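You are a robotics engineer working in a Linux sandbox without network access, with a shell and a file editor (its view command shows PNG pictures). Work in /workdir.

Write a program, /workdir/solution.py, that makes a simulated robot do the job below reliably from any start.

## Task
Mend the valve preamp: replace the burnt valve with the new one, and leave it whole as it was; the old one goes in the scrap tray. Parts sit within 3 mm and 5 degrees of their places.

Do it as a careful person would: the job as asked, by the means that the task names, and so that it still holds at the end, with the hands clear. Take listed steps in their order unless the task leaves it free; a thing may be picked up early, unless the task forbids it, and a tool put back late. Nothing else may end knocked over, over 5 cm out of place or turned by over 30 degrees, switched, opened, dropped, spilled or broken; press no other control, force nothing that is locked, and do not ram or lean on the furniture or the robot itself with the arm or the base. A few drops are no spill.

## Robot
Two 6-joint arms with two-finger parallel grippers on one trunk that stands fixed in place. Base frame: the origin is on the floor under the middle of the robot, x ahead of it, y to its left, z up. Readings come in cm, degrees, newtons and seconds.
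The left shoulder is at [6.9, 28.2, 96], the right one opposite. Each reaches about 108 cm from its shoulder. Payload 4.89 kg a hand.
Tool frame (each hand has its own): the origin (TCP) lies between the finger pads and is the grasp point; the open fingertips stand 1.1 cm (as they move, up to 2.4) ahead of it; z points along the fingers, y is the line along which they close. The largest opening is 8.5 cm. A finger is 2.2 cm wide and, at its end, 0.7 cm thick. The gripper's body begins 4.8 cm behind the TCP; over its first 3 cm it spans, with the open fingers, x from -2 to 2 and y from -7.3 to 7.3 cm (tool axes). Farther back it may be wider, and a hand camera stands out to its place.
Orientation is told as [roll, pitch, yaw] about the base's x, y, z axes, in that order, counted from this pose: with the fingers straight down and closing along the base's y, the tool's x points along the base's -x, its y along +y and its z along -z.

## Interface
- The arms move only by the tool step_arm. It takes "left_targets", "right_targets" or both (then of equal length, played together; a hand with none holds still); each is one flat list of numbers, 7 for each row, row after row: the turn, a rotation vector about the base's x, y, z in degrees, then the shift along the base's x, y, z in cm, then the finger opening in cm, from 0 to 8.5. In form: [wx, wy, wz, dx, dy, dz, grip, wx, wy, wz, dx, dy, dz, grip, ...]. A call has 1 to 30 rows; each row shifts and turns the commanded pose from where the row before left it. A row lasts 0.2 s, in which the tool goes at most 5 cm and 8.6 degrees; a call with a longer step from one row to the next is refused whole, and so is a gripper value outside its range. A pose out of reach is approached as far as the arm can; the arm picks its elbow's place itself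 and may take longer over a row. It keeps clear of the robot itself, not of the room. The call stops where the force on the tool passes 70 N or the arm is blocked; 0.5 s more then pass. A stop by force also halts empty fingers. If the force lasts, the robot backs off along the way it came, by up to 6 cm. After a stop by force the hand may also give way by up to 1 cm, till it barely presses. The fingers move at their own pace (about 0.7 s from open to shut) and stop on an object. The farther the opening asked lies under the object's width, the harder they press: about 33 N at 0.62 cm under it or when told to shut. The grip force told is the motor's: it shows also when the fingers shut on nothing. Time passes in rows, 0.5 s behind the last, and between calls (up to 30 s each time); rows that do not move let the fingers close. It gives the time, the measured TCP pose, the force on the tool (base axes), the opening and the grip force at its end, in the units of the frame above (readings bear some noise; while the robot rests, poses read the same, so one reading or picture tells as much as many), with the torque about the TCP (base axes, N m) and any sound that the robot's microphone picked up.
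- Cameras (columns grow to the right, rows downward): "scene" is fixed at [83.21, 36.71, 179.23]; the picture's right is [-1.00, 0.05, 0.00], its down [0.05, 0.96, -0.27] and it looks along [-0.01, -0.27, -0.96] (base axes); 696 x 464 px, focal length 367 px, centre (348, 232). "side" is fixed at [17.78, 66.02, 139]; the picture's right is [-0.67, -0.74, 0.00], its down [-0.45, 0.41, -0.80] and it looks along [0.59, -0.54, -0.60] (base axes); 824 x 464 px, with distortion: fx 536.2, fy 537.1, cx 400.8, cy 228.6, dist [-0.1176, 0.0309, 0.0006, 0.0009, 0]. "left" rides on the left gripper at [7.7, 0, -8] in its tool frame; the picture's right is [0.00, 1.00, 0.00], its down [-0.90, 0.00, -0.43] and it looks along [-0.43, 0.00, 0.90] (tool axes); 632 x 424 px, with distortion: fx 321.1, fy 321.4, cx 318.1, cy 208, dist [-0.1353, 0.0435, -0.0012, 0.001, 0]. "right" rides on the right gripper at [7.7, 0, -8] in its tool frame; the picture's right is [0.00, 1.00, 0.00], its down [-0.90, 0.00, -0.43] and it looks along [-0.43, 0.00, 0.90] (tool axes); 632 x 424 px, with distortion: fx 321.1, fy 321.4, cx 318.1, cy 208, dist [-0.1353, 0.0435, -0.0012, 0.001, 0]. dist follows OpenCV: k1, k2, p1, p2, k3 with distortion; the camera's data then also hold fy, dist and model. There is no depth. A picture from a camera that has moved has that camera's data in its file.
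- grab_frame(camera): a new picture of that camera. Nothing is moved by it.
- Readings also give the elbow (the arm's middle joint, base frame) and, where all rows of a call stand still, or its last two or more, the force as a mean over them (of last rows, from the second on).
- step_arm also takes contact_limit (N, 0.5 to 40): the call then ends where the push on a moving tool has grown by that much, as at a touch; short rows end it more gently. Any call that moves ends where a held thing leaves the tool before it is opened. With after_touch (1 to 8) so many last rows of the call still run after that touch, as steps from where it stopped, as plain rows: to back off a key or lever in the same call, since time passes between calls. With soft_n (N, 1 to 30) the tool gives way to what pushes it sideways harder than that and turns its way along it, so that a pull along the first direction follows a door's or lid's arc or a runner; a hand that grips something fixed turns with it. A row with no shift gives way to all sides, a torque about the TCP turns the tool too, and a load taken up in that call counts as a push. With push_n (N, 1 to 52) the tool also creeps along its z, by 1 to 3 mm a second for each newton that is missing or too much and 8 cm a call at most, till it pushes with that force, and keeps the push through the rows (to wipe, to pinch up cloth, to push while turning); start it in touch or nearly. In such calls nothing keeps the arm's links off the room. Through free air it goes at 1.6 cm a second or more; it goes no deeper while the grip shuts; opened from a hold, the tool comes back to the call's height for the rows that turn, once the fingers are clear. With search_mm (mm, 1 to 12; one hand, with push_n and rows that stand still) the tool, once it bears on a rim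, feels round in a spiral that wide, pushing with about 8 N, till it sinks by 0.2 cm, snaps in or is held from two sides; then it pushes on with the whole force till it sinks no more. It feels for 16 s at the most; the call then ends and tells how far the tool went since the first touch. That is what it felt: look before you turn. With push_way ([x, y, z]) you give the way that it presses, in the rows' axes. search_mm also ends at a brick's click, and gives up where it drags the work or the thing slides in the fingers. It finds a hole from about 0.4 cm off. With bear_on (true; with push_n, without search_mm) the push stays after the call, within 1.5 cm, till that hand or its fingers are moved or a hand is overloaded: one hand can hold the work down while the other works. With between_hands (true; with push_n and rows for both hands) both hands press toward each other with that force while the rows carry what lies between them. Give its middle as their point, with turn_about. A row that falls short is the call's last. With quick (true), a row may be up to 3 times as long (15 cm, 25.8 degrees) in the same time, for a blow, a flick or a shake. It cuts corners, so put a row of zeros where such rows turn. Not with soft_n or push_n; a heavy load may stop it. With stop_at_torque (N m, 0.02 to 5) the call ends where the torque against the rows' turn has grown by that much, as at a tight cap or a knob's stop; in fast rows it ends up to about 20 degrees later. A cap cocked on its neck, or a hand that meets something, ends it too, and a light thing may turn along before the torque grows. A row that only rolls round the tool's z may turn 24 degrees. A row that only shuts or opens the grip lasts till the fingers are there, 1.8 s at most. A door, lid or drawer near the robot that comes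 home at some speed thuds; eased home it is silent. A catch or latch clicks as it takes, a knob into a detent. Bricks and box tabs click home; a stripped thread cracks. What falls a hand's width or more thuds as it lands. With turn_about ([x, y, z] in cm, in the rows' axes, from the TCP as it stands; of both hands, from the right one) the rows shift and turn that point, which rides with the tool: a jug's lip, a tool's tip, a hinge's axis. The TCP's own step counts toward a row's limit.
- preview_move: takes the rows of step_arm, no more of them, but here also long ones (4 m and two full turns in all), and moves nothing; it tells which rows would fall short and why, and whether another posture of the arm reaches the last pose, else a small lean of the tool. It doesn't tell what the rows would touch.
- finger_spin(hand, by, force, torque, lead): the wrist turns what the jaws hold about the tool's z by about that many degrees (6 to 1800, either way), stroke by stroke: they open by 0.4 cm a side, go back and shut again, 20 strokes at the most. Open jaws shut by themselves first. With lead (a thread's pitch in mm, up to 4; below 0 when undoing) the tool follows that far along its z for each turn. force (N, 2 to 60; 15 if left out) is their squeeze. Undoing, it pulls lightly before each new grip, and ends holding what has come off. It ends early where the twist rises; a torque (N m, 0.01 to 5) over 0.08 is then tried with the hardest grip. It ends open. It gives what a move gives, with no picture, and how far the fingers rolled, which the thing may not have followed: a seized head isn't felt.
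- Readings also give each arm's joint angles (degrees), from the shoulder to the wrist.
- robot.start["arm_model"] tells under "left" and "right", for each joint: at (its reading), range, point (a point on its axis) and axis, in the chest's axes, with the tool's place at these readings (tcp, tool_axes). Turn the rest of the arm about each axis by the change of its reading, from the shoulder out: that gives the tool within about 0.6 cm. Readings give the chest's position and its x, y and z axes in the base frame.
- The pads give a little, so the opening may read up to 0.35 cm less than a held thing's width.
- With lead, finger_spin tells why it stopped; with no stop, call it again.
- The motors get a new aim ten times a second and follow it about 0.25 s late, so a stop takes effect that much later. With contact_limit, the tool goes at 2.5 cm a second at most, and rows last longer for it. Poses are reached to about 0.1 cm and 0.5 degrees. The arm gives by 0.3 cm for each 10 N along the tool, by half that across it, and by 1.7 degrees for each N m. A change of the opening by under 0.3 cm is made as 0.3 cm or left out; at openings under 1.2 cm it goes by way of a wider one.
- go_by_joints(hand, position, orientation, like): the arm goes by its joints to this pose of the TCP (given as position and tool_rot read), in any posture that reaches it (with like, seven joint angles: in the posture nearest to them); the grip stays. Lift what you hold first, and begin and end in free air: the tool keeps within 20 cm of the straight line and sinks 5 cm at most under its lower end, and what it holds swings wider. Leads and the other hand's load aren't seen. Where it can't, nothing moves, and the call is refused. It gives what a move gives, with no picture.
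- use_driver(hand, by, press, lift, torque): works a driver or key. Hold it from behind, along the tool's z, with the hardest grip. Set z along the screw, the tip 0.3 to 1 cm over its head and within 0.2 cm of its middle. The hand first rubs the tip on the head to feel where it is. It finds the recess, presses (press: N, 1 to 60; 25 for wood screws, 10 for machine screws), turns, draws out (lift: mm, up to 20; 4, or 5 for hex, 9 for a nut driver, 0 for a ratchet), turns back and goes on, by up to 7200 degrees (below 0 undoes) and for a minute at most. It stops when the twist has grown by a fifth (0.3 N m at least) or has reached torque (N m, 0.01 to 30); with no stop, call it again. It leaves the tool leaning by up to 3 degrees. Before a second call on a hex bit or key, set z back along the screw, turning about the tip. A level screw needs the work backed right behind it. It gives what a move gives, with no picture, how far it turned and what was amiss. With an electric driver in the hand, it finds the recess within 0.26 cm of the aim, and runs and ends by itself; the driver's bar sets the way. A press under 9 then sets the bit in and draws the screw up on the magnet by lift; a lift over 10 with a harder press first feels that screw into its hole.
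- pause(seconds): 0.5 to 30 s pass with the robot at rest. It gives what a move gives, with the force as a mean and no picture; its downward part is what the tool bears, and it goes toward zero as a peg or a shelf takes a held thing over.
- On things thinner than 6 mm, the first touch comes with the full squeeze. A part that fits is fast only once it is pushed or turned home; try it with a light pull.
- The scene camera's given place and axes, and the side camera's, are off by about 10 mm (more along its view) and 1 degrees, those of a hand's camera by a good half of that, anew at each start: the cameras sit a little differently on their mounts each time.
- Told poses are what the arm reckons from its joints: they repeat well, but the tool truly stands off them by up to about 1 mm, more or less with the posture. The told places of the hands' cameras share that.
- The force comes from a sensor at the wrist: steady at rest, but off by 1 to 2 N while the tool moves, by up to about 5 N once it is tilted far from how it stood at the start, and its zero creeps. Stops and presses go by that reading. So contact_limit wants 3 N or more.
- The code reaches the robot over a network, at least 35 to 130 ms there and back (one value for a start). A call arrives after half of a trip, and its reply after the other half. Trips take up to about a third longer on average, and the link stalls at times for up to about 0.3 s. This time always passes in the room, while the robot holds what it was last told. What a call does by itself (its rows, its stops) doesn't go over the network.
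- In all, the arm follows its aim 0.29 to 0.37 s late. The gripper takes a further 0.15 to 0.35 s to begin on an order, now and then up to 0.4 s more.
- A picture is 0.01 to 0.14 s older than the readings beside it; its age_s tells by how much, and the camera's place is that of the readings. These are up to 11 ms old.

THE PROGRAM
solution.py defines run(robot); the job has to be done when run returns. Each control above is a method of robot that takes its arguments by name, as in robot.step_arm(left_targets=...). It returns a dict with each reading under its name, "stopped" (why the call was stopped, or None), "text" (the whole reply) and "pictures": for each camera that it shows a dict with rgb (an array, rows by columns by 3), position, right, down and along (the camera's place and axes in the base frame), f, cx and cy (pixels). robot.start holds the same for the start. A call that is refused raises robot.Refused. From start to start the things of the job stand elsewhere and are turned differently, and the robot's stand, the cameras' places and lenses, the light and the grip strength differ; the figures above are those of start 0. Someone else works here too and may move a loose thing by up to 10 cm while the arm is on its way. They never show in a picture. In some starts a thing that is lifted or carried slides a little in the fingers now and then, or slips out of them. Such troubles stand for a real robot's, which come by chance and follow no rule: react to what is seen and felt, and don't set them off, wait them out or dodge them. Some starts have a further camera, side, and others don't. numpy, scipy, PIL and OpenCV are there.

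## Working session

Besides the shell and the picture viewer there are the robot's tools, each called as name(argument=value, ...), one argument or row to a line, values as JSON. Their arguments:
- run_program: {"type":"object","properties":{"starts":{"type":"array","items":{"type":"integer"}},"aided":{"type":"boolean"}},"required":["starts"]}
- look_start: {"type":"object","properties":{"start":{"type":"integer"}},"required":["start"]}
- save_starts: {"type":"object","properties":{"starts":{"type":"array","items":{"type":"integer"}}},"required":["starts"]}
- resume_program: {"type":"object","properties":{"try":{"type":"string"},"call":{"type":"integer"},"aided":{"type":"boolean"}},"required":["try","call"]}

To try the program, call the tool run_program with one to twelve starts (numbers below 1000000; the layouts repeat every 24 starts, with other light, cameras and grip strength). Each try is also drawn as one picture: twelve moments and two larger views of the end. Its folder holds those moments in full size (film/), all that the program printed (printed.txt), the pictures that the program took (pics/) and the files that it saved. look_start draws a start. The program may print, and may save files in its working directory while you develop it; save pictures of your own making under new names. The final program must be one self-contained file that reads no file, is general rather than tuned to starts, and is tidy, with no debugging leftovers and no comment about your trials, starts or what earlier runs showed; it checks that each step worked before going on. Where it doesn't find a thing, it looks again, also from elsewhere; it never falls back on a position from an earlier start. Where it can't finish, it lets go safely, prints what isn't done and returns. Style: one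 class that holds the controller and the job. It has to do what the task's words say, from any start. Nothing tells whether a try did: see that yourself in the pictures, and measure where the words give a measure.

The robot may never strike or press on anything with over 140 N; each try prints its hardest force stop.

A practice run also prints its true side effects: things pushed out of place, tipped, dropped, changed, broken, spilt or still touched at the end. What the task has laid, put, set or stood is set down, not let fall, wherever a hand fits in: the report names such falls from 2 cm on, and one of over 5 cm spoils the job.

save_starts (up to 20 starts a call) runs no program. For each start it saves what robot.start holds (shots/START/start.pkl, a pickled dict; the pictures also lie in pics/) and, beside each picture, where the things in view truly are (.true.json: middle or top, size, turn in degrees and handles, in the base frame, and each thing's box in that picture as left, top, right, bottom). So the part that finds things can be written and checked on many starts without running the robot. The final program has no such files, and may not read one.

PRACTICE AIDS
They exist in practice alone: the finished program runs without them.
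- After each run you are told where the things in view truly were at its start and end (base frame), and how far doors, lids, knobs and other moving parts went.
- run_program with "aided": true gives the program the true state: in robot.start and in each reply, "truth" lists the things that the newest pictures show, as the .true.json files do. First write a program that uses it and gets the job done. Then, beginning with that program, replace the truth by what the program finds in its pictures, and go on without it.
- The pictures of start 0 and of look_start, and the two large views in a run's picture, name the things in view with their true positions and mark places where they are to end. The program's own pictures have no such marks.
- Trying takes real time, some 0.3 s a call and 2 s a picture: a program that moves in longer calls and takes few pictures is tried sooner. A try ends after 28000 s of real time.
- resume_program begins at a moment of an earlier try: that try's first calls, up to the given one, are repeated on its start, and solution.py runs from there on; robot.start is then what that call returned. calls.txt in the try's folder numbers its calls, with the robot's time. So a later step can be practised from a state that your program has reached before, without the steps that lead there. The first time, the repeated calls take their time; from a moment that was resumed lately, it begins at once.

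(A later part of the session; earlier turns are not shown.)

run_program(
  starts=[128,131,136,113,114,115,116,117,118,119],
)

```text
start 128: the program ran to its end; ended at 752 s after 359 calls; force stops 0; side effects: none; picture: runs/033_start128/film.png
truly, at the start (base frame, cm): new valve middle [87.3, -13.1, 72.0], turned -142.0 degrees; valve shield middle [87.0, 18.8, 79.1], turned -90.0 degrees; valve shield middle [87.0, 14.0, 79.1], turned -90.0 degrees; valve shield middle [87.0, 9.2, 79.1], turned -90.0 degrees; valve cage middle [87.0, 14.0, 79.7], turned -90.0 degrees; scrap tray top [80.4, -7.7, 71.4], turned -94.0 degrees; scrap tray middle [80.4, -7.7, 72.3], turned -94.0 degrees
truly, at the end (base frame, cm): clear valve middle [87.0, 18.8, 79.0], turned -90.0 degrees; clear valve middle [87.0, 14.0, 79.0], turned -90.0 degrees; new valve middle [87.0, 9.2, 79.0], turned -105.0 degrees; valve shield middle [87.0, 18.8, 79.1], turned -90.0 degrees; valve shield middle [87.0, 14.0, 79.1], turned -90.0 degrees; valve shield middle [87.0, 9.2, 79.1], turned -93.0 degrees; valve cage middle [87.0, 14.0, 79.7], turned -90.0 degrees; burnt valve middle [80.4, -7.8, 72.4], turned -4.0 degrees; scrap tray top [80.4, -7.7, 71.4], turned -94.0 degrees
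truly, parts that move: test button slides from 0 (shut) to 2 (open) mm: -0 at the start, -0 to -0 on the way, -0 at the end; ctrl key slides from 0 (shut) to 2 (open) mm: -0 at the start, -0 to -0 on the way, -0 at the end; low c piano key turns from 0 (shut) to 4 (open) degrees: -0 at the start, -0 to -0 on the way, -0 at the end; fn key slides from 0 (shut) to 2 (open) mm: -0 at the start, -0 to -0 on the way, -0 at the end; shift key slides from 0 (shut) to 2 (open) mm: -0 at the start, -0 to -0 on the way, -0 at the end
cage: it slipped out of the fingers
cage: the cage is not where it was
cage: it does not find its way in
The preamp is mended.

start 131: the program ran to its end; ended at 573 s after 271 calls; force stops 0; side effects: none; picture: runs/033_start131/film.png
truly, at the start (base frame, cm): clear valve middle [87.0, 18.8, 79.0], turned -90.0 degrees; clear valve middle [87.0, 14.0, 79.0], turned -90.0 degrees; new valve middle [91.7, -10.9, 72.0], turned 74.0 degrees; valve shield middle [87.0, 18.8, 79.1], turned -90.0 degrees; valve shield middle [87.0, 14.0, 79.1], turned -90.0 degrees; valve shield middle [87.0, 9.2, 79.1], turned -90.0 degrees; valve cage middle [87.0, 14.0, 79.7], turned -90.0 degrees; burnt valve middle [87.0, 9.2, 79.0], turned -90.0 degrees; scrap tray top [82.0, -7.5, 71.4], turned -90.0 degrees; scrap tray middle [82.0, -7.5, 72.3], turned -90.0 degrees
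truly, at the end (base frame, cm): clear valve middle [87.0, 18.8, 79.0], turned -90.0 degrees; clear valve middle [87.0, 14.0, 79.0], turned -90.0 degrees; new valve middle [87.0, 9.2, 79.0], turned -117.0 degrees; valve shield middle [87.0, 18.8, 79.1], turned -90.0 degrees; valve shield middle [87.0, 14.0, 79.1], turned -90.0 degrees; valve shield middle [87.0, 9.2, 79.1], turned -92.0 degrees; valve cage middle [87.0, 14.0, 79.7], turned -90.0 degrees; burnt valve middle [82.0, -7.5, 72.4], turned -150.0 degrees; scrap tray top [82.0, -7.5, 71.4], turned -90.0 degrees
truly, parts that move: test button slides from 0 (shut) to 2 (open) mm: -0 at the start, -0 to -0 on the way, -0 at the end; ctrl key slides from 0 (shut) to 2 (open) mm: -0 at the start, -0 to -0 on the way, -0 at the end; low c piano key turns from 0 (shut) to 4 (open) degrees: -0 at the start, -0 to -0 on the way, -0 at the end; fn key slides from 0 (shut) to 2 (open) mm: -0 at the start, -0 to -0 on the way, -0 at the end
new valve: the fingers did not get round it
The preamp is mended.

start 136: the program ran to its end; ended at 497 s after 246 calls; force stops 0; side effects: none; picture: runs/033_start136/film.png
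truly, at the start (base frame, cm): clear valve middle [87.0, 23.8, 79.0], turned -90.0 degrees; clear valve middle [87.0, 19.0, 79.0], turned -90.0 degrees; new valve middle [96.5, 2.3, 72.0], turned -9.0 degrees; valve shield middle [87.0, 23.8, 79.1], turned -90.0 degrees; valve shield middle [87.0, 19.0, 79.1], turned -90.0 degrees; valve shield middle [87.0, 14.2, 79.1], turned -90.0 degrees; valve cage middle [87.0, 19.0, 79.7], turned -90.0 degrees; burnt valve middle [87.0, 14.2, 79.0], turned -90.0 degrees; scrap tray top [82.0, -2.5, 71.4], turned -90.0 degrees; leaflet middle [86.7, 53.6, 80.4], turned -71.0 degrees
truly, at the end (base frame, cm): clear valve middle [87.0, 23.8, 79.0], turned -90.0 degrees; clear valve middle [87.0, 19.0, 79.0], turned -90.0 degrees; new valve middle [87.0, 14.2, 79.0], turned -149.0 degrees; valve shield middle [87.0, 23.8, 79.1], turned -90.0 degrees; valve shield middle [87.0, 19.0, 79.1], turned -90.0 degrees; valve shield middle [87.0, 14.2, 79.1], turned -91.0 degrees; valve cage middle [87.0, 19.0, 79.7], turned -90.0 degrees; burnt valve middle [82.0, -2.5, 72.4], turned 15.0 degrees; scrap tray top [82.0, -2.5, 71.4], turned -90.0 degrees
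truly, parts that move: test button slides from 0 (shut) to 2 (open) mm: -0 at the start, -0 to -0 on the way, -0 at the end
The preamp is mended.

start 113: the program ran to its end; ended at 541 s after 247 calls; force stops 0; side effects: none; picture: runs/033_start113/film.png
truly, at the start (base frame, cm): clear valve middle [82.0, 13.8, 79.0], turned -90.0 degrees; clear valve middle [82.0, 9.0, 79.0], turned -90.0 degrees; new valve middle [73.6, 8.1, 72.0], turned -96.0 degrees; valve shield middle [82.0, 13.8, 79.1], turned -90.0 degrees; valve shield middle [82.0, 9.0, 79.1], turned -90.0 degrees; valve shield middle [82.0, 4.2, 79.1], turned -90.0 degrees; valve cage middle [82.0, 9.0, 79.7], turned -90.0 degrees; burnt valve middle [82.0, 4.2, 79.0], turned -90.0 degrees; scrap tray top [77.0, -12.5, 71.4], turned -90.0 degrees; leaflet middle [80.8, 44.0, 80.4], turned -70.0 degrees; scrap tray middle [77.0, -12.5, 72.3], turned -90.0 degrees
truly, at the end (base frame, cm): clear valve middle [82.0, 13.8, 79.0], turned -90.0 degrees; clear valve middle [82.0, 9.0, 79.0], turned -90.0 degrees; new valve middle [82.0, 4.2, 79.0], turned -158.0 degrees; valve shield middle [82.0, 13.8, 79.1], turned -90.0 degrees; valve shield middle [82.0, 9.0, 79.1], turned -90.0 degrees; valve shield middle [82.0, 4.2, 79.1], turned -92.0 degrees; valve cage middle [82.0, 9.0, 79.7], turned -90.0 degrees; burnt valve middle [77.1, -12.4, 72.4], turned -15.0 degrees; scrap tray top [77.0, -12.5, 71.4], turned -90.0 degrees; leaflet middle [80.8, 44.0, 80.4], turned -70.0 degrees
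truly, parts that move: test button slides from 0 (shut) to 2 (open) mm: -0 at the start, -0 to -0 on the way, -0 at the end; ctrl key slides from 0 (shut) to 2 (open) mm: -0 at the start, -0 to -0 on the way, -0 at the end; low c piano key turns from 0 (shut) to 4 (open) degrees: -0 at the start, -0 to -0 on the way, -0 at the end; shift key slides from 0 (shut) to 2 (open) mm: -0 at the start, -0 to -0 on the way, -0 at the end; fn key slides from 0 (shut) to 2 (open) mm: -0 at the start, -0 to -0 on the way, -0 at the end; low c sharp piano key turns from 0 (shut) to 4 (open) degrees: -0 at the start, -0 to -0 on the way, -0 at the end; low d piano key turns from 0 (shut) to 4 (open) degrees: -0 at the start, -0 to -0 on the way, -0 at the end
cage: the cage is not where it was
The preamp is mended.

start 114: the program ran to its end; ended at 537 s after 251 calls; force stops 0; side effects: none; picture: runs/033_start114/film.png
truly, at the start (base frame, cm): clear valve middle [82.0, 23.8, 79.0], turned -90.0 degrees; clear valve middle [82.0, 19.0, 79.0], turned -90.0 degrees; new valve middle [75.3, 6.8, 72.0], turned -138.0 degrees; valve shield middle [82.0, 23.8, 79.1], turned -90.0 degrees; valve shield middle [82.0, 19.0, 79.1], turned -90.0 degrees; valve shield middle [82.0, 14.2, 79.1], turned -90.0 degrees; valve cage middle [82.0, 19.0, 79.7], turned -90.0 degrees; burnt valve middle [82.0, 14.2, 79.0], turned -90.0 degrees; scrap tray top [78.5, -0.9, 71.4], turned 0.0 degrees; leaflet middle [81.8, 51.6, 80.4], turned -68.0 degrees
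truly, at the end (base frame, cm): clear valve middle [82.0, 23.8, 79.0], turned -90.0 degrees; clear valve middle [82.0, 19.0, 79.0], turned -90.0 degrees; new valve middle [82.0, 14.2, 79.0], turned -110.0 degrees; valve shield middle [82.0, 23.8, 79.1], turned -90.0 degrees; valve shield middle [82.0, 19.0, 79.1], turned -90.0 degrees; valve shield middle [82.0, 14.2, 79.1], turned -94.0 degrees; valve cage middle [82.0, 19.0, 79.7], turned -90.0 degrees; burnt valve middle [78.6, -0.9, 72.4], turned 60.0 degrees; scrap tray top [78.5, -0.9, 71.4], turned 0.0 degrees; leaflet middle [81.8, 51.6, 80.4], turned -68.0 degrees
truly, parts that move: test button slides from 0 (shut) to 2 (open) mm: -0 at the start, -0 to -0 on the way, -0 at the end; low c piano key turns from 0 (shut) to 4 (open) degrees: -0 at the start, -0 to -0 on the way, -0 at the end; low d piano key turns from 0 (shut) to 4 (open) degrees: -0 at the start, -0 to -0 on the way, -0 at the end; ctrl key slides from 0 (shut) to 2 (open) mm: -0 at the start, -0 to -0 on the way, -0 at the end
The preamp is mended.

start 115: the program ran to its end; ended at 561 s after 265 calls; force stops 0; side effects: none; picture: runs/033_start115/film.png
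truly, at the start (base frame, cm): clear valve middle [87.0, 18.8, 79.0], turned -90.0 degrees; clear valve middle [87.0, 14.0, 79.0], turned -90.0 degrees; new valve middle [96.0, -13.2, 72.0], turned 87.0 degrees; valve shield middle [87.0, 18.8, 79.1], turned -90.0 degrees; valve shield middle [87.0, 14.0, 79.1], turned -90.0 degrees; valve shield middle [87.0, 9.2, 79.1], turned -90.0 degrees; valve cage middle [87.0, 14.0, 79.7], turned -90.0 degrees; burnt valve middle [87.0, 9.2, 79.0], turned -90.0 degrees; scrap tray top [82.0, -7.5, 71.4], turned -90.0 degrees; leaflet middle [86.7, 45.5, 80.4], turned -70.0 degrees; valve preamp middle [90.0, 14.0, 75.9], turned -90.0 degrees
truly, at the end (base frame, cm): clear valve middle [87.0, 18.8, 79.0], turned -90.0 degrees; clear valve middle [87.0, 14.0, 79.0], turned -90.0 degrees; new valve middle [87.0, 9.2, 79.0], turned -137.0 degrees; valve shield middle [87.0, 18.8, 79.1], turned -90.0 degrees; valve shield middle [87.0, 14.0, 79.1], turned -90.0 degrees; valve shield middle [87.0, 9.2, 79.1], turned -91.0 degrees; valve cage middle [87.0, 14.0, 79.7], turned -90.0 degrees; burnt valve middle [82.1, -7.4, 72.4], turned -15.0 degrees; scrap tray top [82.0, -7.5, 71.4], turned -90.0 degrees
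truly, parts that move: test button slides from 0 (shut) to 2 (open) mm: -0 at the start, -0 to -0 on the way, -0 at the end; low c piano key turns from 0 (shut) to 4 (open) degrees: -0 at the start, -0 to -0 on the way, -0 at the end; ctrl key slides from 0 (shut) to 2 (open) mm: -0 at the start, -0 to -0 on the way, -0 at the end; low d piano key turns from 0 (shut) to 4 (open) degrees: -0 at the start, -0 to -0 on the way, -0 at the end
new valve: no hand can get at it
The preamp is mended.

start 116: the program ran to its end; ended at 536 s after 248 calls; force stops 0; side effects: none; picture: runs/033_start116/film.png
truly, at the start (base frame, cm): clear valve middle [77.0, 8.8, 79.0], turned -90.0 degrees; clear valve middle [77.0, 4.0, 79.0], turned -90.0 degrees; new valve middle [86.9, -18.4, 72.0], turned -28.0 degrees; valve shield middle [77.0, 8.8, 79.1], turned -90.0 degrees; valve shield middle [77.0, 4.0, 79.1], turned -90.0 degrees; valve shield middle [77.0, -0.8, 79.1], turned -90.0 degrees; valve cage middle [77.0, 4.0, 79.7], turned -90.0 degrees; burnt valve middle [77.0, -0.8, 79.0], turned -90.0 degrees; scrap tray top [72.0, -17.5, 71.4], turned -90.0 degrees; leaflet middle [77.0, 39.5, 80.4], turned -70.0 degrees; scrap tray middle [72.0, -17.5, 72.3], turned -90.0 degrees; valve preamp middle [80.0, 4.0, 75.9], turned -90.0 degrees
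truly, at the end (base frame, cm): clear valve middle [77.0, 8.8, 79.0], turned -90.0 degrees; clear valve middle [77.0, 4.0, 79.0], turned -90.0 degrees; new valve middle [77.0, -0.8, 79.0], turned 171.0 degrees; valve shield middle [77.0, 8.8, 79.1], turned -90.0 degrees; valve shield middle [77.0, 4.0, 79.1], turned -90.0 degrees; valve shield middle [77.0, -0.8, 79.1], turned -91.0 degrees; valve cage middle [77.0, 4.0, 79.7], turned -90.0 degrees; burnt valve middle [72.1, -17.7, 72.4], turned -30.0 degrees; scrap tray top [72.0, -17.5, 71.4], turned -90.0 degrees; leaflet middle [77.0, 39.5, 80.4], turned -70.0 degrees
truly, parts that move: test button slides from 0 (shut) to 2 (open) mm: -0 at the start, -0 to -0 on the way, -0 at the end; ctrl key slides from 0 (shut) to 2 (open) mm: -0 at the start, -0 to -0 on the way, -0 at the end; low c piano key turns from 0 (shut) to 4 (open) degrees: -0 at the start, -0 to -0 on the way, -0 at the end; fn key slides from 0 (shut) to 2 (open) mm: -0 at the start, -0 to -0 on the way, -0 at the end
The preamp is mended.

start 117: the program ran to its end; ended at 512 s after 249 calls; force stops 0; side effects: none; picture: runs/033_start117/film.png
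truly, at the start (base frame, cm): clear valve middle [78.3, 11.9, 79.0], turned -135.0 degrees; clear valve middle [75.0, 8.5, 79.0], turned -135.0 degrees; new valve middle [71.9, -8.6, 72.0], turned -34.0 degrees; valve shield middle [78.3, 11.9, 79.1], turned -135.0 degrees; valve shield middle [75.0, 8.5, 79.1], turned -135.0 degrees; valve shield middle [71.6, 5.1, 79.1], turned -135.0 degrees; valve cage middle [75.0, 8.5, 79.7], turned -135.0 degrees; burnt valve middle [71.6, 5.1, 79.0], turned -135.0 degrees; scrap tray top [57.7, -2.3, 71.4], turned -26.0 degrees; felt cleaning block middle [67.9, -25.5, 72.6], turned -123.0 degrees; valve holder middle [65.8, -9.9, 71.7], turned -135.0 degrees; scrap tray middle [57.7, -2.3, 72.3], turned -26.0 degrees; test button middle [79.0, -17.5, 74.6], slid to -0.0 (shut 0.0, open 0.2); cord tester middle [80.3, -18.7, 72.6], turned -135.0 degrees; valve preamp middle [77.1, 6.4, 75.9], turned -135.0 degrees; ctrl key middle [57.7, -47.3, 71.8], slid to -0.0 (shut 0.0, open 0.2)
truly, at the end (base frame, cm): clear valve middle [78.3, 11.9, 79.0], turned -135.0 degrees; clear valve middle [75.0, 8.5, 79.0], turned -135.0 degrees; new valve middle [71.6, 5.1, 79.0], turned 178.0 degrees; valve shield middle [78.3, 11.9, 79.1], turned -135.0 degrees; valve shield middle [75.0, 8.5, 79.1], turned -135.0 degrees; valve shield middle [71.6, 5.1, 79.1], turned -132.0 degrees; valve cage middle [75.0, 8.5, 79.7], turned -135.0 degrees; burnt valve middle [57.6, -3.0, 72.5], turned -100.0 degrees; scrap tray top [57.7, -2.3, 71.4], turned -26.0 degrees; low c sharp piano key middle [47.2, -51.5, 73.9], turned to -0.0 degrees (shut 0.0, open 4.0); caps key middle [60.9, -49.9, 72.1], slid to -0.0 (shut 0.0, open 0.2); shift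 key middle [58.9, -49.1, 72.0], slid to -0.0 (shut 0.0, open 0.2); letter a key middle [59.3, -52.1, 72.1], slid to -0.0 (shut 0.0, open 0.2); tab key middle [62.7, -50.9, 72.2], slid to -0.0 (shut 0.0, open 0.2); letter q key middle [61.2, -52.9, 72.2], slid to -0.0 (shut 0.0, open 0.2); letter y key middle [57.0, -51.7, 72.0], slid to -0.0 (shut 0.0, open 0.2)
truly, parts that move: test button slides from 0 (shut) to 2 (open) mm: -0 at the start, -0 to -0 on the way, -0 at the end; ctrl key slides from 0 (shut) to 2 (open) mm: -0 at the start, -0 to -0 on the way, -0 at the end; low c sharp piano key turns from 0 (shut) to 4 (open) degrees: -0 at the start, -0 to -0 on the way, -0 at the end; caps key slides from 0 (shut) to 2 (open) mm: -0 at the start, -0 to -0 on the way, -0 at the end; shift key slides from 0 (shut) to 2 (open) mm: -0 at the start, -0 to -0 on the way, -0 at the end; letter a key slides from 0 (shut) to 2 (open) mm: -0 at the start, -0 to -0 on the way, -0 at the end; tab key slides from 0 (shut) to 2 (open) mm: -0 at the start, -0 to -0 on the way, -0 at the end; letter q key slides from 0 (shut) to 2 (open) mm: -0 at the start, -0 to -0 on the way, -0 at the end
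The preamp is mended.

start 118: the program ran to its end; ended at 515 s after 253 calls; force stops 0; side effects: none; picture: runs/033_start118/film.png
truly, at the start (base frame, cm): clear valve middle [82.0, 18.8, 79.0], turned -90.0 degrees; clear valve middle [82.0, 14.0, 79.0], turned -90.0 degrees; new valve middle [86.1, -7.7, 72.0], turned 178.0 degrees; valve shield middle [82.0, 18.8, 79.1], turned -90.0 degrees; valve shield middle [82.0, 14.0, 79.1], turned -90.0 degrees; valve shield middle [82.0, 9.2, 79.1], turned -90.0 degrees; valve cage middle [82.0, 14.0, 79.7], turned -90.0 degrees; burnt valve middle [82.0, 9.2, 79.0], turned -90.0 degrees; scrap tray top [77.0, -7.5, 71.4], turned -90.0 degrees; leaflet middle [81.3, 48.6, 80.4], turned -70.0 degrees; valve preamp middle [85.0, 14.0, 75.9], turned -90.0 degrees; scrap tray middle [77.0, -7.5, 72.3], turned -90.0 degrees; plain spare plug middle [100.7, 37.3, 71.4], turned -96.0 degrees
truly, at the end (base frame, cm): clear valve middle [82.0, 18.8, 79.0], turned -90.0 degrees; clear valve middle [82.0, 14.0, 79.0], turned -90.0 degrees; new valve middle [82.0, 9.2, 79.0], turned -160.0 degrees; valve shield middle [82.0, 18.8, 79.1], turned -90.0 degrees; valve shield middle [82.0, 14.0, 79.1], turned -90.0 degrees; valve shield middle [82.0, 9.2, 79.1], turned -92.0 degrees; valve cage middle [82.0, 14.0, 79.7], turned -90.0 degrees; burnt valve middle [77.0, -7.4, 72.4], turned -15.0 degrees; scrap tray top [77.0, -7.5, 71.4], turned -90.0 degrees; leaflet middle [81.3, 48.6, 80.4], turned -70.0 degrees
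truly, parts that move: test button slides from 0 (shut) to 2 (open) mm: -0 at the start, -0 to -0 on the way, -0 at the end; ctrl key slides from 0 (shut) to 2 (open) mm: -0 at the start, -0 to -0 on the way, -0 at the end; shift key slides from 0 (shut) to 2 (open) mm: -0 at the start, -0 to -0 on the way, -0 at the end
The preamp is mended.

start 119: the program ran to its end; ended at 562 s after 256 calls; force stops 0; side effects: none; picture: runs/033_start119/film.png
truly, at the start (base frame, cm): clear valve middle [82.0, 13.8, 79.0], turned -90.0 degrees; clear valve middle [82.0, 9.0, 79.0], turned -90.0 degrees; new valve middle [97.1, 1.4, 72.0], turned 6.0 degrees; valve shield middle [82.0, 13.8, 79.1], turned -90.0 degrees; valve shield middle [82.0, 9.0, 79.1], turned -90.0 degrees; valve shield middle [82.0, 4.2, 79.1], turned -90.0 degrees; valve cage middle [82.0, 9.0, 79.7], turned -90.0 degrees; burnt valve middle [82.0, 4.2, 79.0], turned -90.0 degrees; scrap tray top [77.0, -12.5, 71.4], turned -90.0 degrees; scrap tray middle [77.0, -12.5, 72.3], turned -90.0 degrees
truly, at the end (base frame, cm): clear valve middle [82.0, 13.8, 79.0], turned -90.0 degrees; clear valve middle [82.0, 9.0, 79.0], turned -90.0 degrees; new valve middle [82.0, 4.2, 79.0], turned -132.0 degrees; valve shield middle [82.0, 13.8, 79.1], turned -90.0 degrees; valve shield middle [82.0, 9.0, 79.1], turned -90.0 degrees; valve shield middle [82.0, 4.2, 79.1], turned -91.0 degrees; valve cage middle [82.0, 9.0, 79.7], turned -90.0 degrees; burnt valve middle [77.0, -12.5, 72.4], turned -15.0 degrees; scrap tray top [77.0, -12.5, 71.4], turned -90.0 degrees; leaflet middle [83.0, 44.8, 80.4], turned -74.0 degrees
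truly, parts that move: test button slides from 0 (shut) to 2 (open) mm: -0 at the start, -0 to -0 on the way, -0 at the end; ctrl key slides from 0 (shut) to 2 (open) mm: -0 at the start, -0 to -0 on the way, -0 at the end; fn key slides from 0 (shut) to 2 (open) mm: -0 at the start, -0 to -0 on the way, -0 at the end; shift key slides from 0 (shut) to 2 (open) mm: -0 at the start, -0 to -0 on the way, -0 at the end
The preamp is mended.
```

```bash
cd /workdir && rm -rf src_ok6 && cp -r src src_ok6 && cp solution.py final_ok6.py; cat src/*.py dev.py > solution.py
```

```text
(no output)
```

run_program(
  starts=[115,128,131],
  aided=true,
)

```text
start 115: the program ran to its end; ended at 586 s after 272 calls; force stops 0; side effects: none; picture: runs/034_start115/film.png
truly, at the start (base frame, cm): clear valve middle [87.0, 18.8, 79.0], turned -90.0 degrees; clear valve middle [87.0, 14.0, 79.0], turned -90.0 degrees; new valve middle [96.0, -13.2, 72.0], turned 87.0 degrees; valve shield middle [87.0, 18.8, 79.1], turned -90.0 degrees; valve shield middle [87.0, 14.0, 79.1], turned -90.0 degrees; valve shield middle [87.0, 9.2, 79.1], turned -90.0 degrees; valve cage middle [87.0, 14.0, 79.7], turned -90.0 degrees; burnt valve middle [87.0, 9.2, 79.0], turned -90.0 degrees; scrap tray top [82.0, -7.5, 71.4], turned -90.0 degrees; leaflet middle [86.7, 45.5, 80.4], turned -70.0 degrees; valve preamp middle [90.0, 14.0, 75.9], turned -90.0 degrees
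truly, at the end (base frame, cm): clear valve middle [87.0, 18.8, 79.0], turned -90.0 degrees; clear valve middle [86.9, 14.0, 79.0], turned -90.0 degrees; new valve middle [86.9, 9.2, 79.0], turned -136.0 degrees; valve shield middle [87.0, 18.8, 79.1], turned -90.0 degrees; valve shield middle [86.9, 14.0, 79.1], turned -90.0 degrees; valve shield middle [86.9, 9.2, 79.1], turned -92.0 degrees; valve cage middle [86.9, 14.0, 79.7], turned -90.0 degrees; burnt valve middle [82.1, -7.6, 72.4], turned -15.0 degrees; scrap tray top [82.0, -7.5, 71.4], turned -90.0 degrees
truly, parts that move: test button slides from 0 (shut) to 2 (open) mm: -0 at the start, -0 to -0 on the way, -0 at the end; low c piano key turns from 0 (shut) to 4 (open) degrees: -0 at the start, -0 to -0 on the way, -0 at the end; ctrl key slides from 0 (shut) to 2 (open) mm: -0 at the start, -0 to -0 on the way, -0 at the end; low d piano key turns from 0 (shut) to 4 (open) degrees: -0 at the start, -0 to -0 on the way, -0 at the end
new valve: no hand can get at it
The preamp is mended.

start 128: the program ran to its end; ended at 499 s after 245 calls; force stops 0; side effects: none; picture: runs/034_start128/film.png
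truly, at the start (base frame, cm): new valve middle [87.3, -13.1, 72.0], turned -142.0 degrees; valve shield middle [87.0, 18.8, 79.1], turned -90.0 degrees; valve shield middle [87.0, 14.0, 79.1], turned -90.0 degrees; valve shield middle [87.0, 9.2, 79.1], turned -90.0 degrees; valve cage middle [87.0, 14.0, 79.7], turned -90.0 degrees; scrap tray top [80.4, -7.7, 71.4], turned -94.0 degrees; scrap tray middle [80.4, -7.7, 72.3], turned -94.0 degrees
truly, at the end (base frame, cm): clear valve middle [87.0, 18.8, 79.0], turned -90.0 degrees; clear valve middle [87.0, 14.0, 79.0], turned -90.0 degrees; new valve middle [87.0, 9.2, 79.0], turned -104.0 degrees; valve shield middle [87.0, 18.8, 79.1], turned -90.0 degrees; valve shield middle [87.0, 14.0, 79.1], turned -90.0 degrees; valve shield middle [87.0, 9.2, 79.1], turned -93.0 degrees; valve cage middle [87.0, 14.0, 79.7], turned -90.0 degrees; burnt valve middle [80.4, -7.8, 72.4], turned -4.0 degrees; scrap tray top [80.4, -7.7, 71.4], turned -94.0 degrees
truly, parts that move: test button slides from 0 (shut) to 2 (open) mm: -0 at the start, -0 to -0 on the way, -0 at the end; ctrl key slides from 0 (shut) to 2 (open) mm: -0 at the start, -0 to -0 on the way, -0 at the end; low c piano key turns from 0 (shut) to 4 (open) degrees: -0 at the start, -0 to -0 on the way, -0 at the end; fn key slides from 0 (shut) to 2 (open) mm: -0 at the start, -0 to -0 on the way, -0 at the end; shift key slides from 0 (shut) to 2 (open) mm: -0 at the start, -0 to -0 on the way, -0 at the end
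The preamp is mended.

start 131: the program ran to its end; ended at 517 s after 243 calls; force stops 0; side effects: none; picture: runs/034_start131/film.png
truly, at the start (base frame, cm): clear valve middle [87.0, 18.8, 79.0], turned -90.0 degrees; clear valve middle [87.0, 14.0, 79.0], turned -90.0 degrees; new valve middle [91.7, -10.9, 72.0], turned 74.0 degrees; valve shield middle [87.0, 18.8, 79.1], turned -90.0 degrees; valve shield middle [87.0, 14.0, 79.1], turned -90.0 degrees; valve shield middle [87.0, 9.2, 79.1], turned -90.0 degrees; valve cage middle [87.0, 14.0, 79.7], turned -90.0 degrees; burnt valve middle [87.0, 9.2, 79.0], turned -90.0 degrees; scrap tray top [82.0, -7.5, 71.4], turned -90.0 degrees; scrap tray middle [82.0, -7.5, 72.3], turned -90.0 degrees
truly, at the end (base frame, cm): clear valve middle [87.0, 18.8, 79.0], turned -90.0 degrees; clear valve middle [87.0, 14.0, 79.0], turned -90.0 degrees; new valve middle [87.0, 9.2, 79.0], turned -99.0 degrees; valve shield middle [87.0, 18.8, 79.1], turned -90.0 degrees; valve shield middle [87.0, 14.0, 79.1], turned -90.0 degrees; valve shield middle [87.0, 9.2, 79.1], turned -90.0 degrees; valve cage middle [87.0, 14.0, 79.7], turned -90.0 degrees; burnt valve middle [81.9, -7.5, 72.4], turned -150.0 degrees; scrap tray top [82.0, -7.5, 71.4], turned -90.0 degrees
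truly, parts that move: test button slides from 0 (shut) to 2 (open) mm: -0 at the start, -0 to -0 on the way, -0 at the end; ctrl key slides from 0 (shut) to 2 (open) mm: -0 at the start, -0 to -0 on the way, -0 at the end; low c piano key turns from 0 (shut) to 4 (open) degrees: -0 at the start, -0 to -0 on the way, -0 at the end; fn key slides from 0 (shut) to 2 (open) mm: -0 at the start, -0 to -0 on the way, -0 at the end
The preamp is mended.
```

```bash
cd /workdir && grep -n 'new valve' runs/034_start115/log.txt | cut -c1-150; awk '/grip new valve/{f=1} f' runs/034_start115/log.txt | grep '^      #' | head -24 | cut -c7-170; grep 'new valve' runs/034_start131/log.txt | cut -c1-150
```

```text
4: find new valve #51
5:   measure new valve v16 0.47 False [ 96.08 -13.25  72.09] err [ 0.08 -0.05  0.09] tilt 90/90
35: grip new valve #122 None 1.7s
36: grip new valve #122 None 2.4s
37:!! new valve: no hand can get at it
38: find new valve #122
39:   measure new valve v28 0.47 False [ 96.07 -13.27  72.09] err [ 0.07 -0.07  0.09] tilt 90/90
40:   measure new valve v28 0.47 False [ 96.07 -13.27  72.09] err [ 0.07 -0.07  0.09] tilt 90/90
41:   measure new valve v28 0.47 False [ 96.07 -13.27  72.09] err [ 0.07 -0.07  0.09] tilt 90/90
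42:   measure new valve v28 0.14 False [ 95.82 -10.86  74.04] err [-0.18  2.34  2.04] tilt 0/90
43: grip new valve #142 right tilt 70 cam up open 2.9 cost 4.7/13.0 at [ 95.28 -11.68  74.25] 1.9s
44: grip new valve #142 right tilt 90 cam down open 3.7 cost 1.4/7.7 at [ 95.85 -13.26  73.92] 2.7s
45:   confirm new valve v30 0.53 [0.01 0.03 0.  ] err [ 0.08 -0.04  0.09] tilt 90/90
48:   hold new valve v31 0.53 0.47 0.47  err [ 0.04 -0.03  0.04] tilt 90/89
52:   confirm new valve v32 0.57 [0.12 0.02 0.  ] err [ 0.02 -0.04  0.09] tilt 90/90
53: grip new valve #163 right tilt 60 cam up open 3.7 cost 0.3/2.7 at [ 80.54 -20.96  73.92] 1.1s
54:   confirm new valve v33 0.56 [-0.07 -0.05  0.  ] err [-0.05 -0.09  0.09] tilt 90/90
57:   hold new valve v34 0.56 0.5 0.5  err [0.13 0.14 0.05] tilt 0/0
#148 t342 r [95.9, -13.27, 73.83] [-6.6, -0.2, 87.4] F [0.3, 0.3, 0.1] w 3.76 6 
#150 t344 r [95.79, -13.22, 73.97] [-7.1, 0.3, 86.9] F [0.6, 0.4, -0.4] w 2.08 
#157 t361 r [79.66, -21.66, 73.98] [0.3, -0.1, 40.1] F [0.7, 0.0, 1.1] w 2.08 3.5 TOUCH
#158 t362 r [79.65, -21.65, 73.98] [0.3, -0.1, 40.1] F [0.3, -0.1, 1.6] w 2.08 3.5 TOUCH
#169 t381 r [80.42, -21.08, 73.91] [0.2, 29.9, 40.3] F [1.5, 0.0, -0.4] w 3.68 6 
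#171 t383 r [80.54, -20.99, 73.89] [0.6, 30.2, 40.5] F [1.1, -0.2, -0.3] w 2.08 
#179 t397 r [85.3, 8.56, 80.75] [-0.4, -60.5, 37.6] F [-0.9, 0.7, 1.3] w 2.08 4 TOUCH
#180 t398 r [85.32, 8.56, 80.77] [-0.4, -59.8, 37.6] F [-0.8, 0.8, 1.4] w 2.08 4 TOUCH
#182 t401 r [85.56, 8.06, 80.52] [0.3, -60.1, 37.4] F [-1.4, 0.5, 0.3] w 2.08 5 TOUCH
#183 t402 r [85.59, 8.06, 80.56] [0.3, -60.1, 37.5] F [-1.4, 0.7, 1.2] w 2.08 5 TOUCH
#184 t406 r [85.58, 8.11, 80.16] [-0.1, -60.6, 37.8] F [-2.0, 0.1, 2.0] w 2.08 10 5 [0, 0, -1] IN the right : [0.01, 0.04, -0.38]
#185 t408 r [85.56, 8.1, 80.15] [-0.2, -60.9, 37.9] F [-0.9, 0.8, 1.9] w 2.08 5 TOUCH
#188 t412 r [85.59, 8.11, 86.11] [-0.2, -60.5, 37.9] F [-0.7, 1.0, 0.0] w 0.0 
#190 t419 r [86.59, 8.95, 84.47] [0.0, -11.9, 30.1] F [0.1, 0.5, 0.9] w 0.0 4 TOUCH
#191 t421 r [86.6, 8.96, 84.46] [0.0, -11.9, 30.1] F [0.1, 0.1, 1.7] w 0.0 4 TOUCH
#192 t422 r [86.6, 8.96, 84.45] [0.0, -12.0, 30.1] F [0.0, 0.0, 4.0] w 0.0 
#193 t422 r [86.62, 8.97, 84.43] [0.0, -12.1, 30.1] F [0.1, 0.0, 7.0] w 0.0 
#194 t423 r [86.65, 8.99, 84.42] [0.0, -12.3, 30.1] F [-0.2, -0.1, 10.0] w 0.0 
#195 t424 r [86.71, 9.02, 84.39] [0.0, -12.4, 30.1] F [-0.7, -0.1, 12.5] w 0.0 
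#196 t425 r [86.67, 8.98, 84.38] [0.0, -12.5, 30.1] F [-0.1, 0.0, 14.3] w 0.0 
#197 t426 r [86.67, 9.04, 84.37] [0.0, -12.6, 30.1] F [-0.1, -0.1, 17.1] w 0.0 
#198 t427 r [86.67, 9.04, 84.35] [0.0, -12.8, 30.2] F [0.2, 0.4, 19.7] w 0.0 
#199 t428 r [86.62, 9.0, 84.26] [0.0, -12.7, 30.1] F [-1.8, -1.8, 22.0] w 0.0  heard: snap
#208 t453 l [78.53, 32.09, 76.69] [-0.2, -0.2, -0.3] F [0.4, 0.4, 0.2] w 4.52 6 
 find new valve #50
   measure new valve v16 0.42 False [ 91.65 -11.1   71.98] err [-0.05 -0.2  -0.02] tilt 90/90
 grip new valve #121 right tilt 70 cam up open 3.7 cost 2.4/9.3 at [ 91.32 -10.13  74.24] 2.7s
 grip new valve #121 right tilt 90 cam up open 3.7 cost 0.5/5.6 at [ 91.66 -11.11  73.58] 1.6s
   confirm new valve v25 0.51 [-0.01 -0.06  0.  ] err [-0.06 -0.26 -0.02] tilt 90/90
   hold new valve v26 0.51 0.37 0.39  err [-0.   -0.33 -0.13] tilt 90/91
   confirm new valve v27 0.51 [0.47 0.12 0.  ] err [-0.19 -0.26 -0.12] tilt 90/90
 grip new valve #142 right tilt 45 cam up open 3.7 cost 0.2/2.5 at [ 88.19 -19.99  73.65] 0.9s
   confirm new valve v28 0.58 [0.26 0.   0.  ] err [ 0.08 -0.26 -0.12] tilt 90/90
   hold new valve v29 0.58 0.39 0.39  err [-0.01 -0.04 -0.23] tilt 0/1
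```

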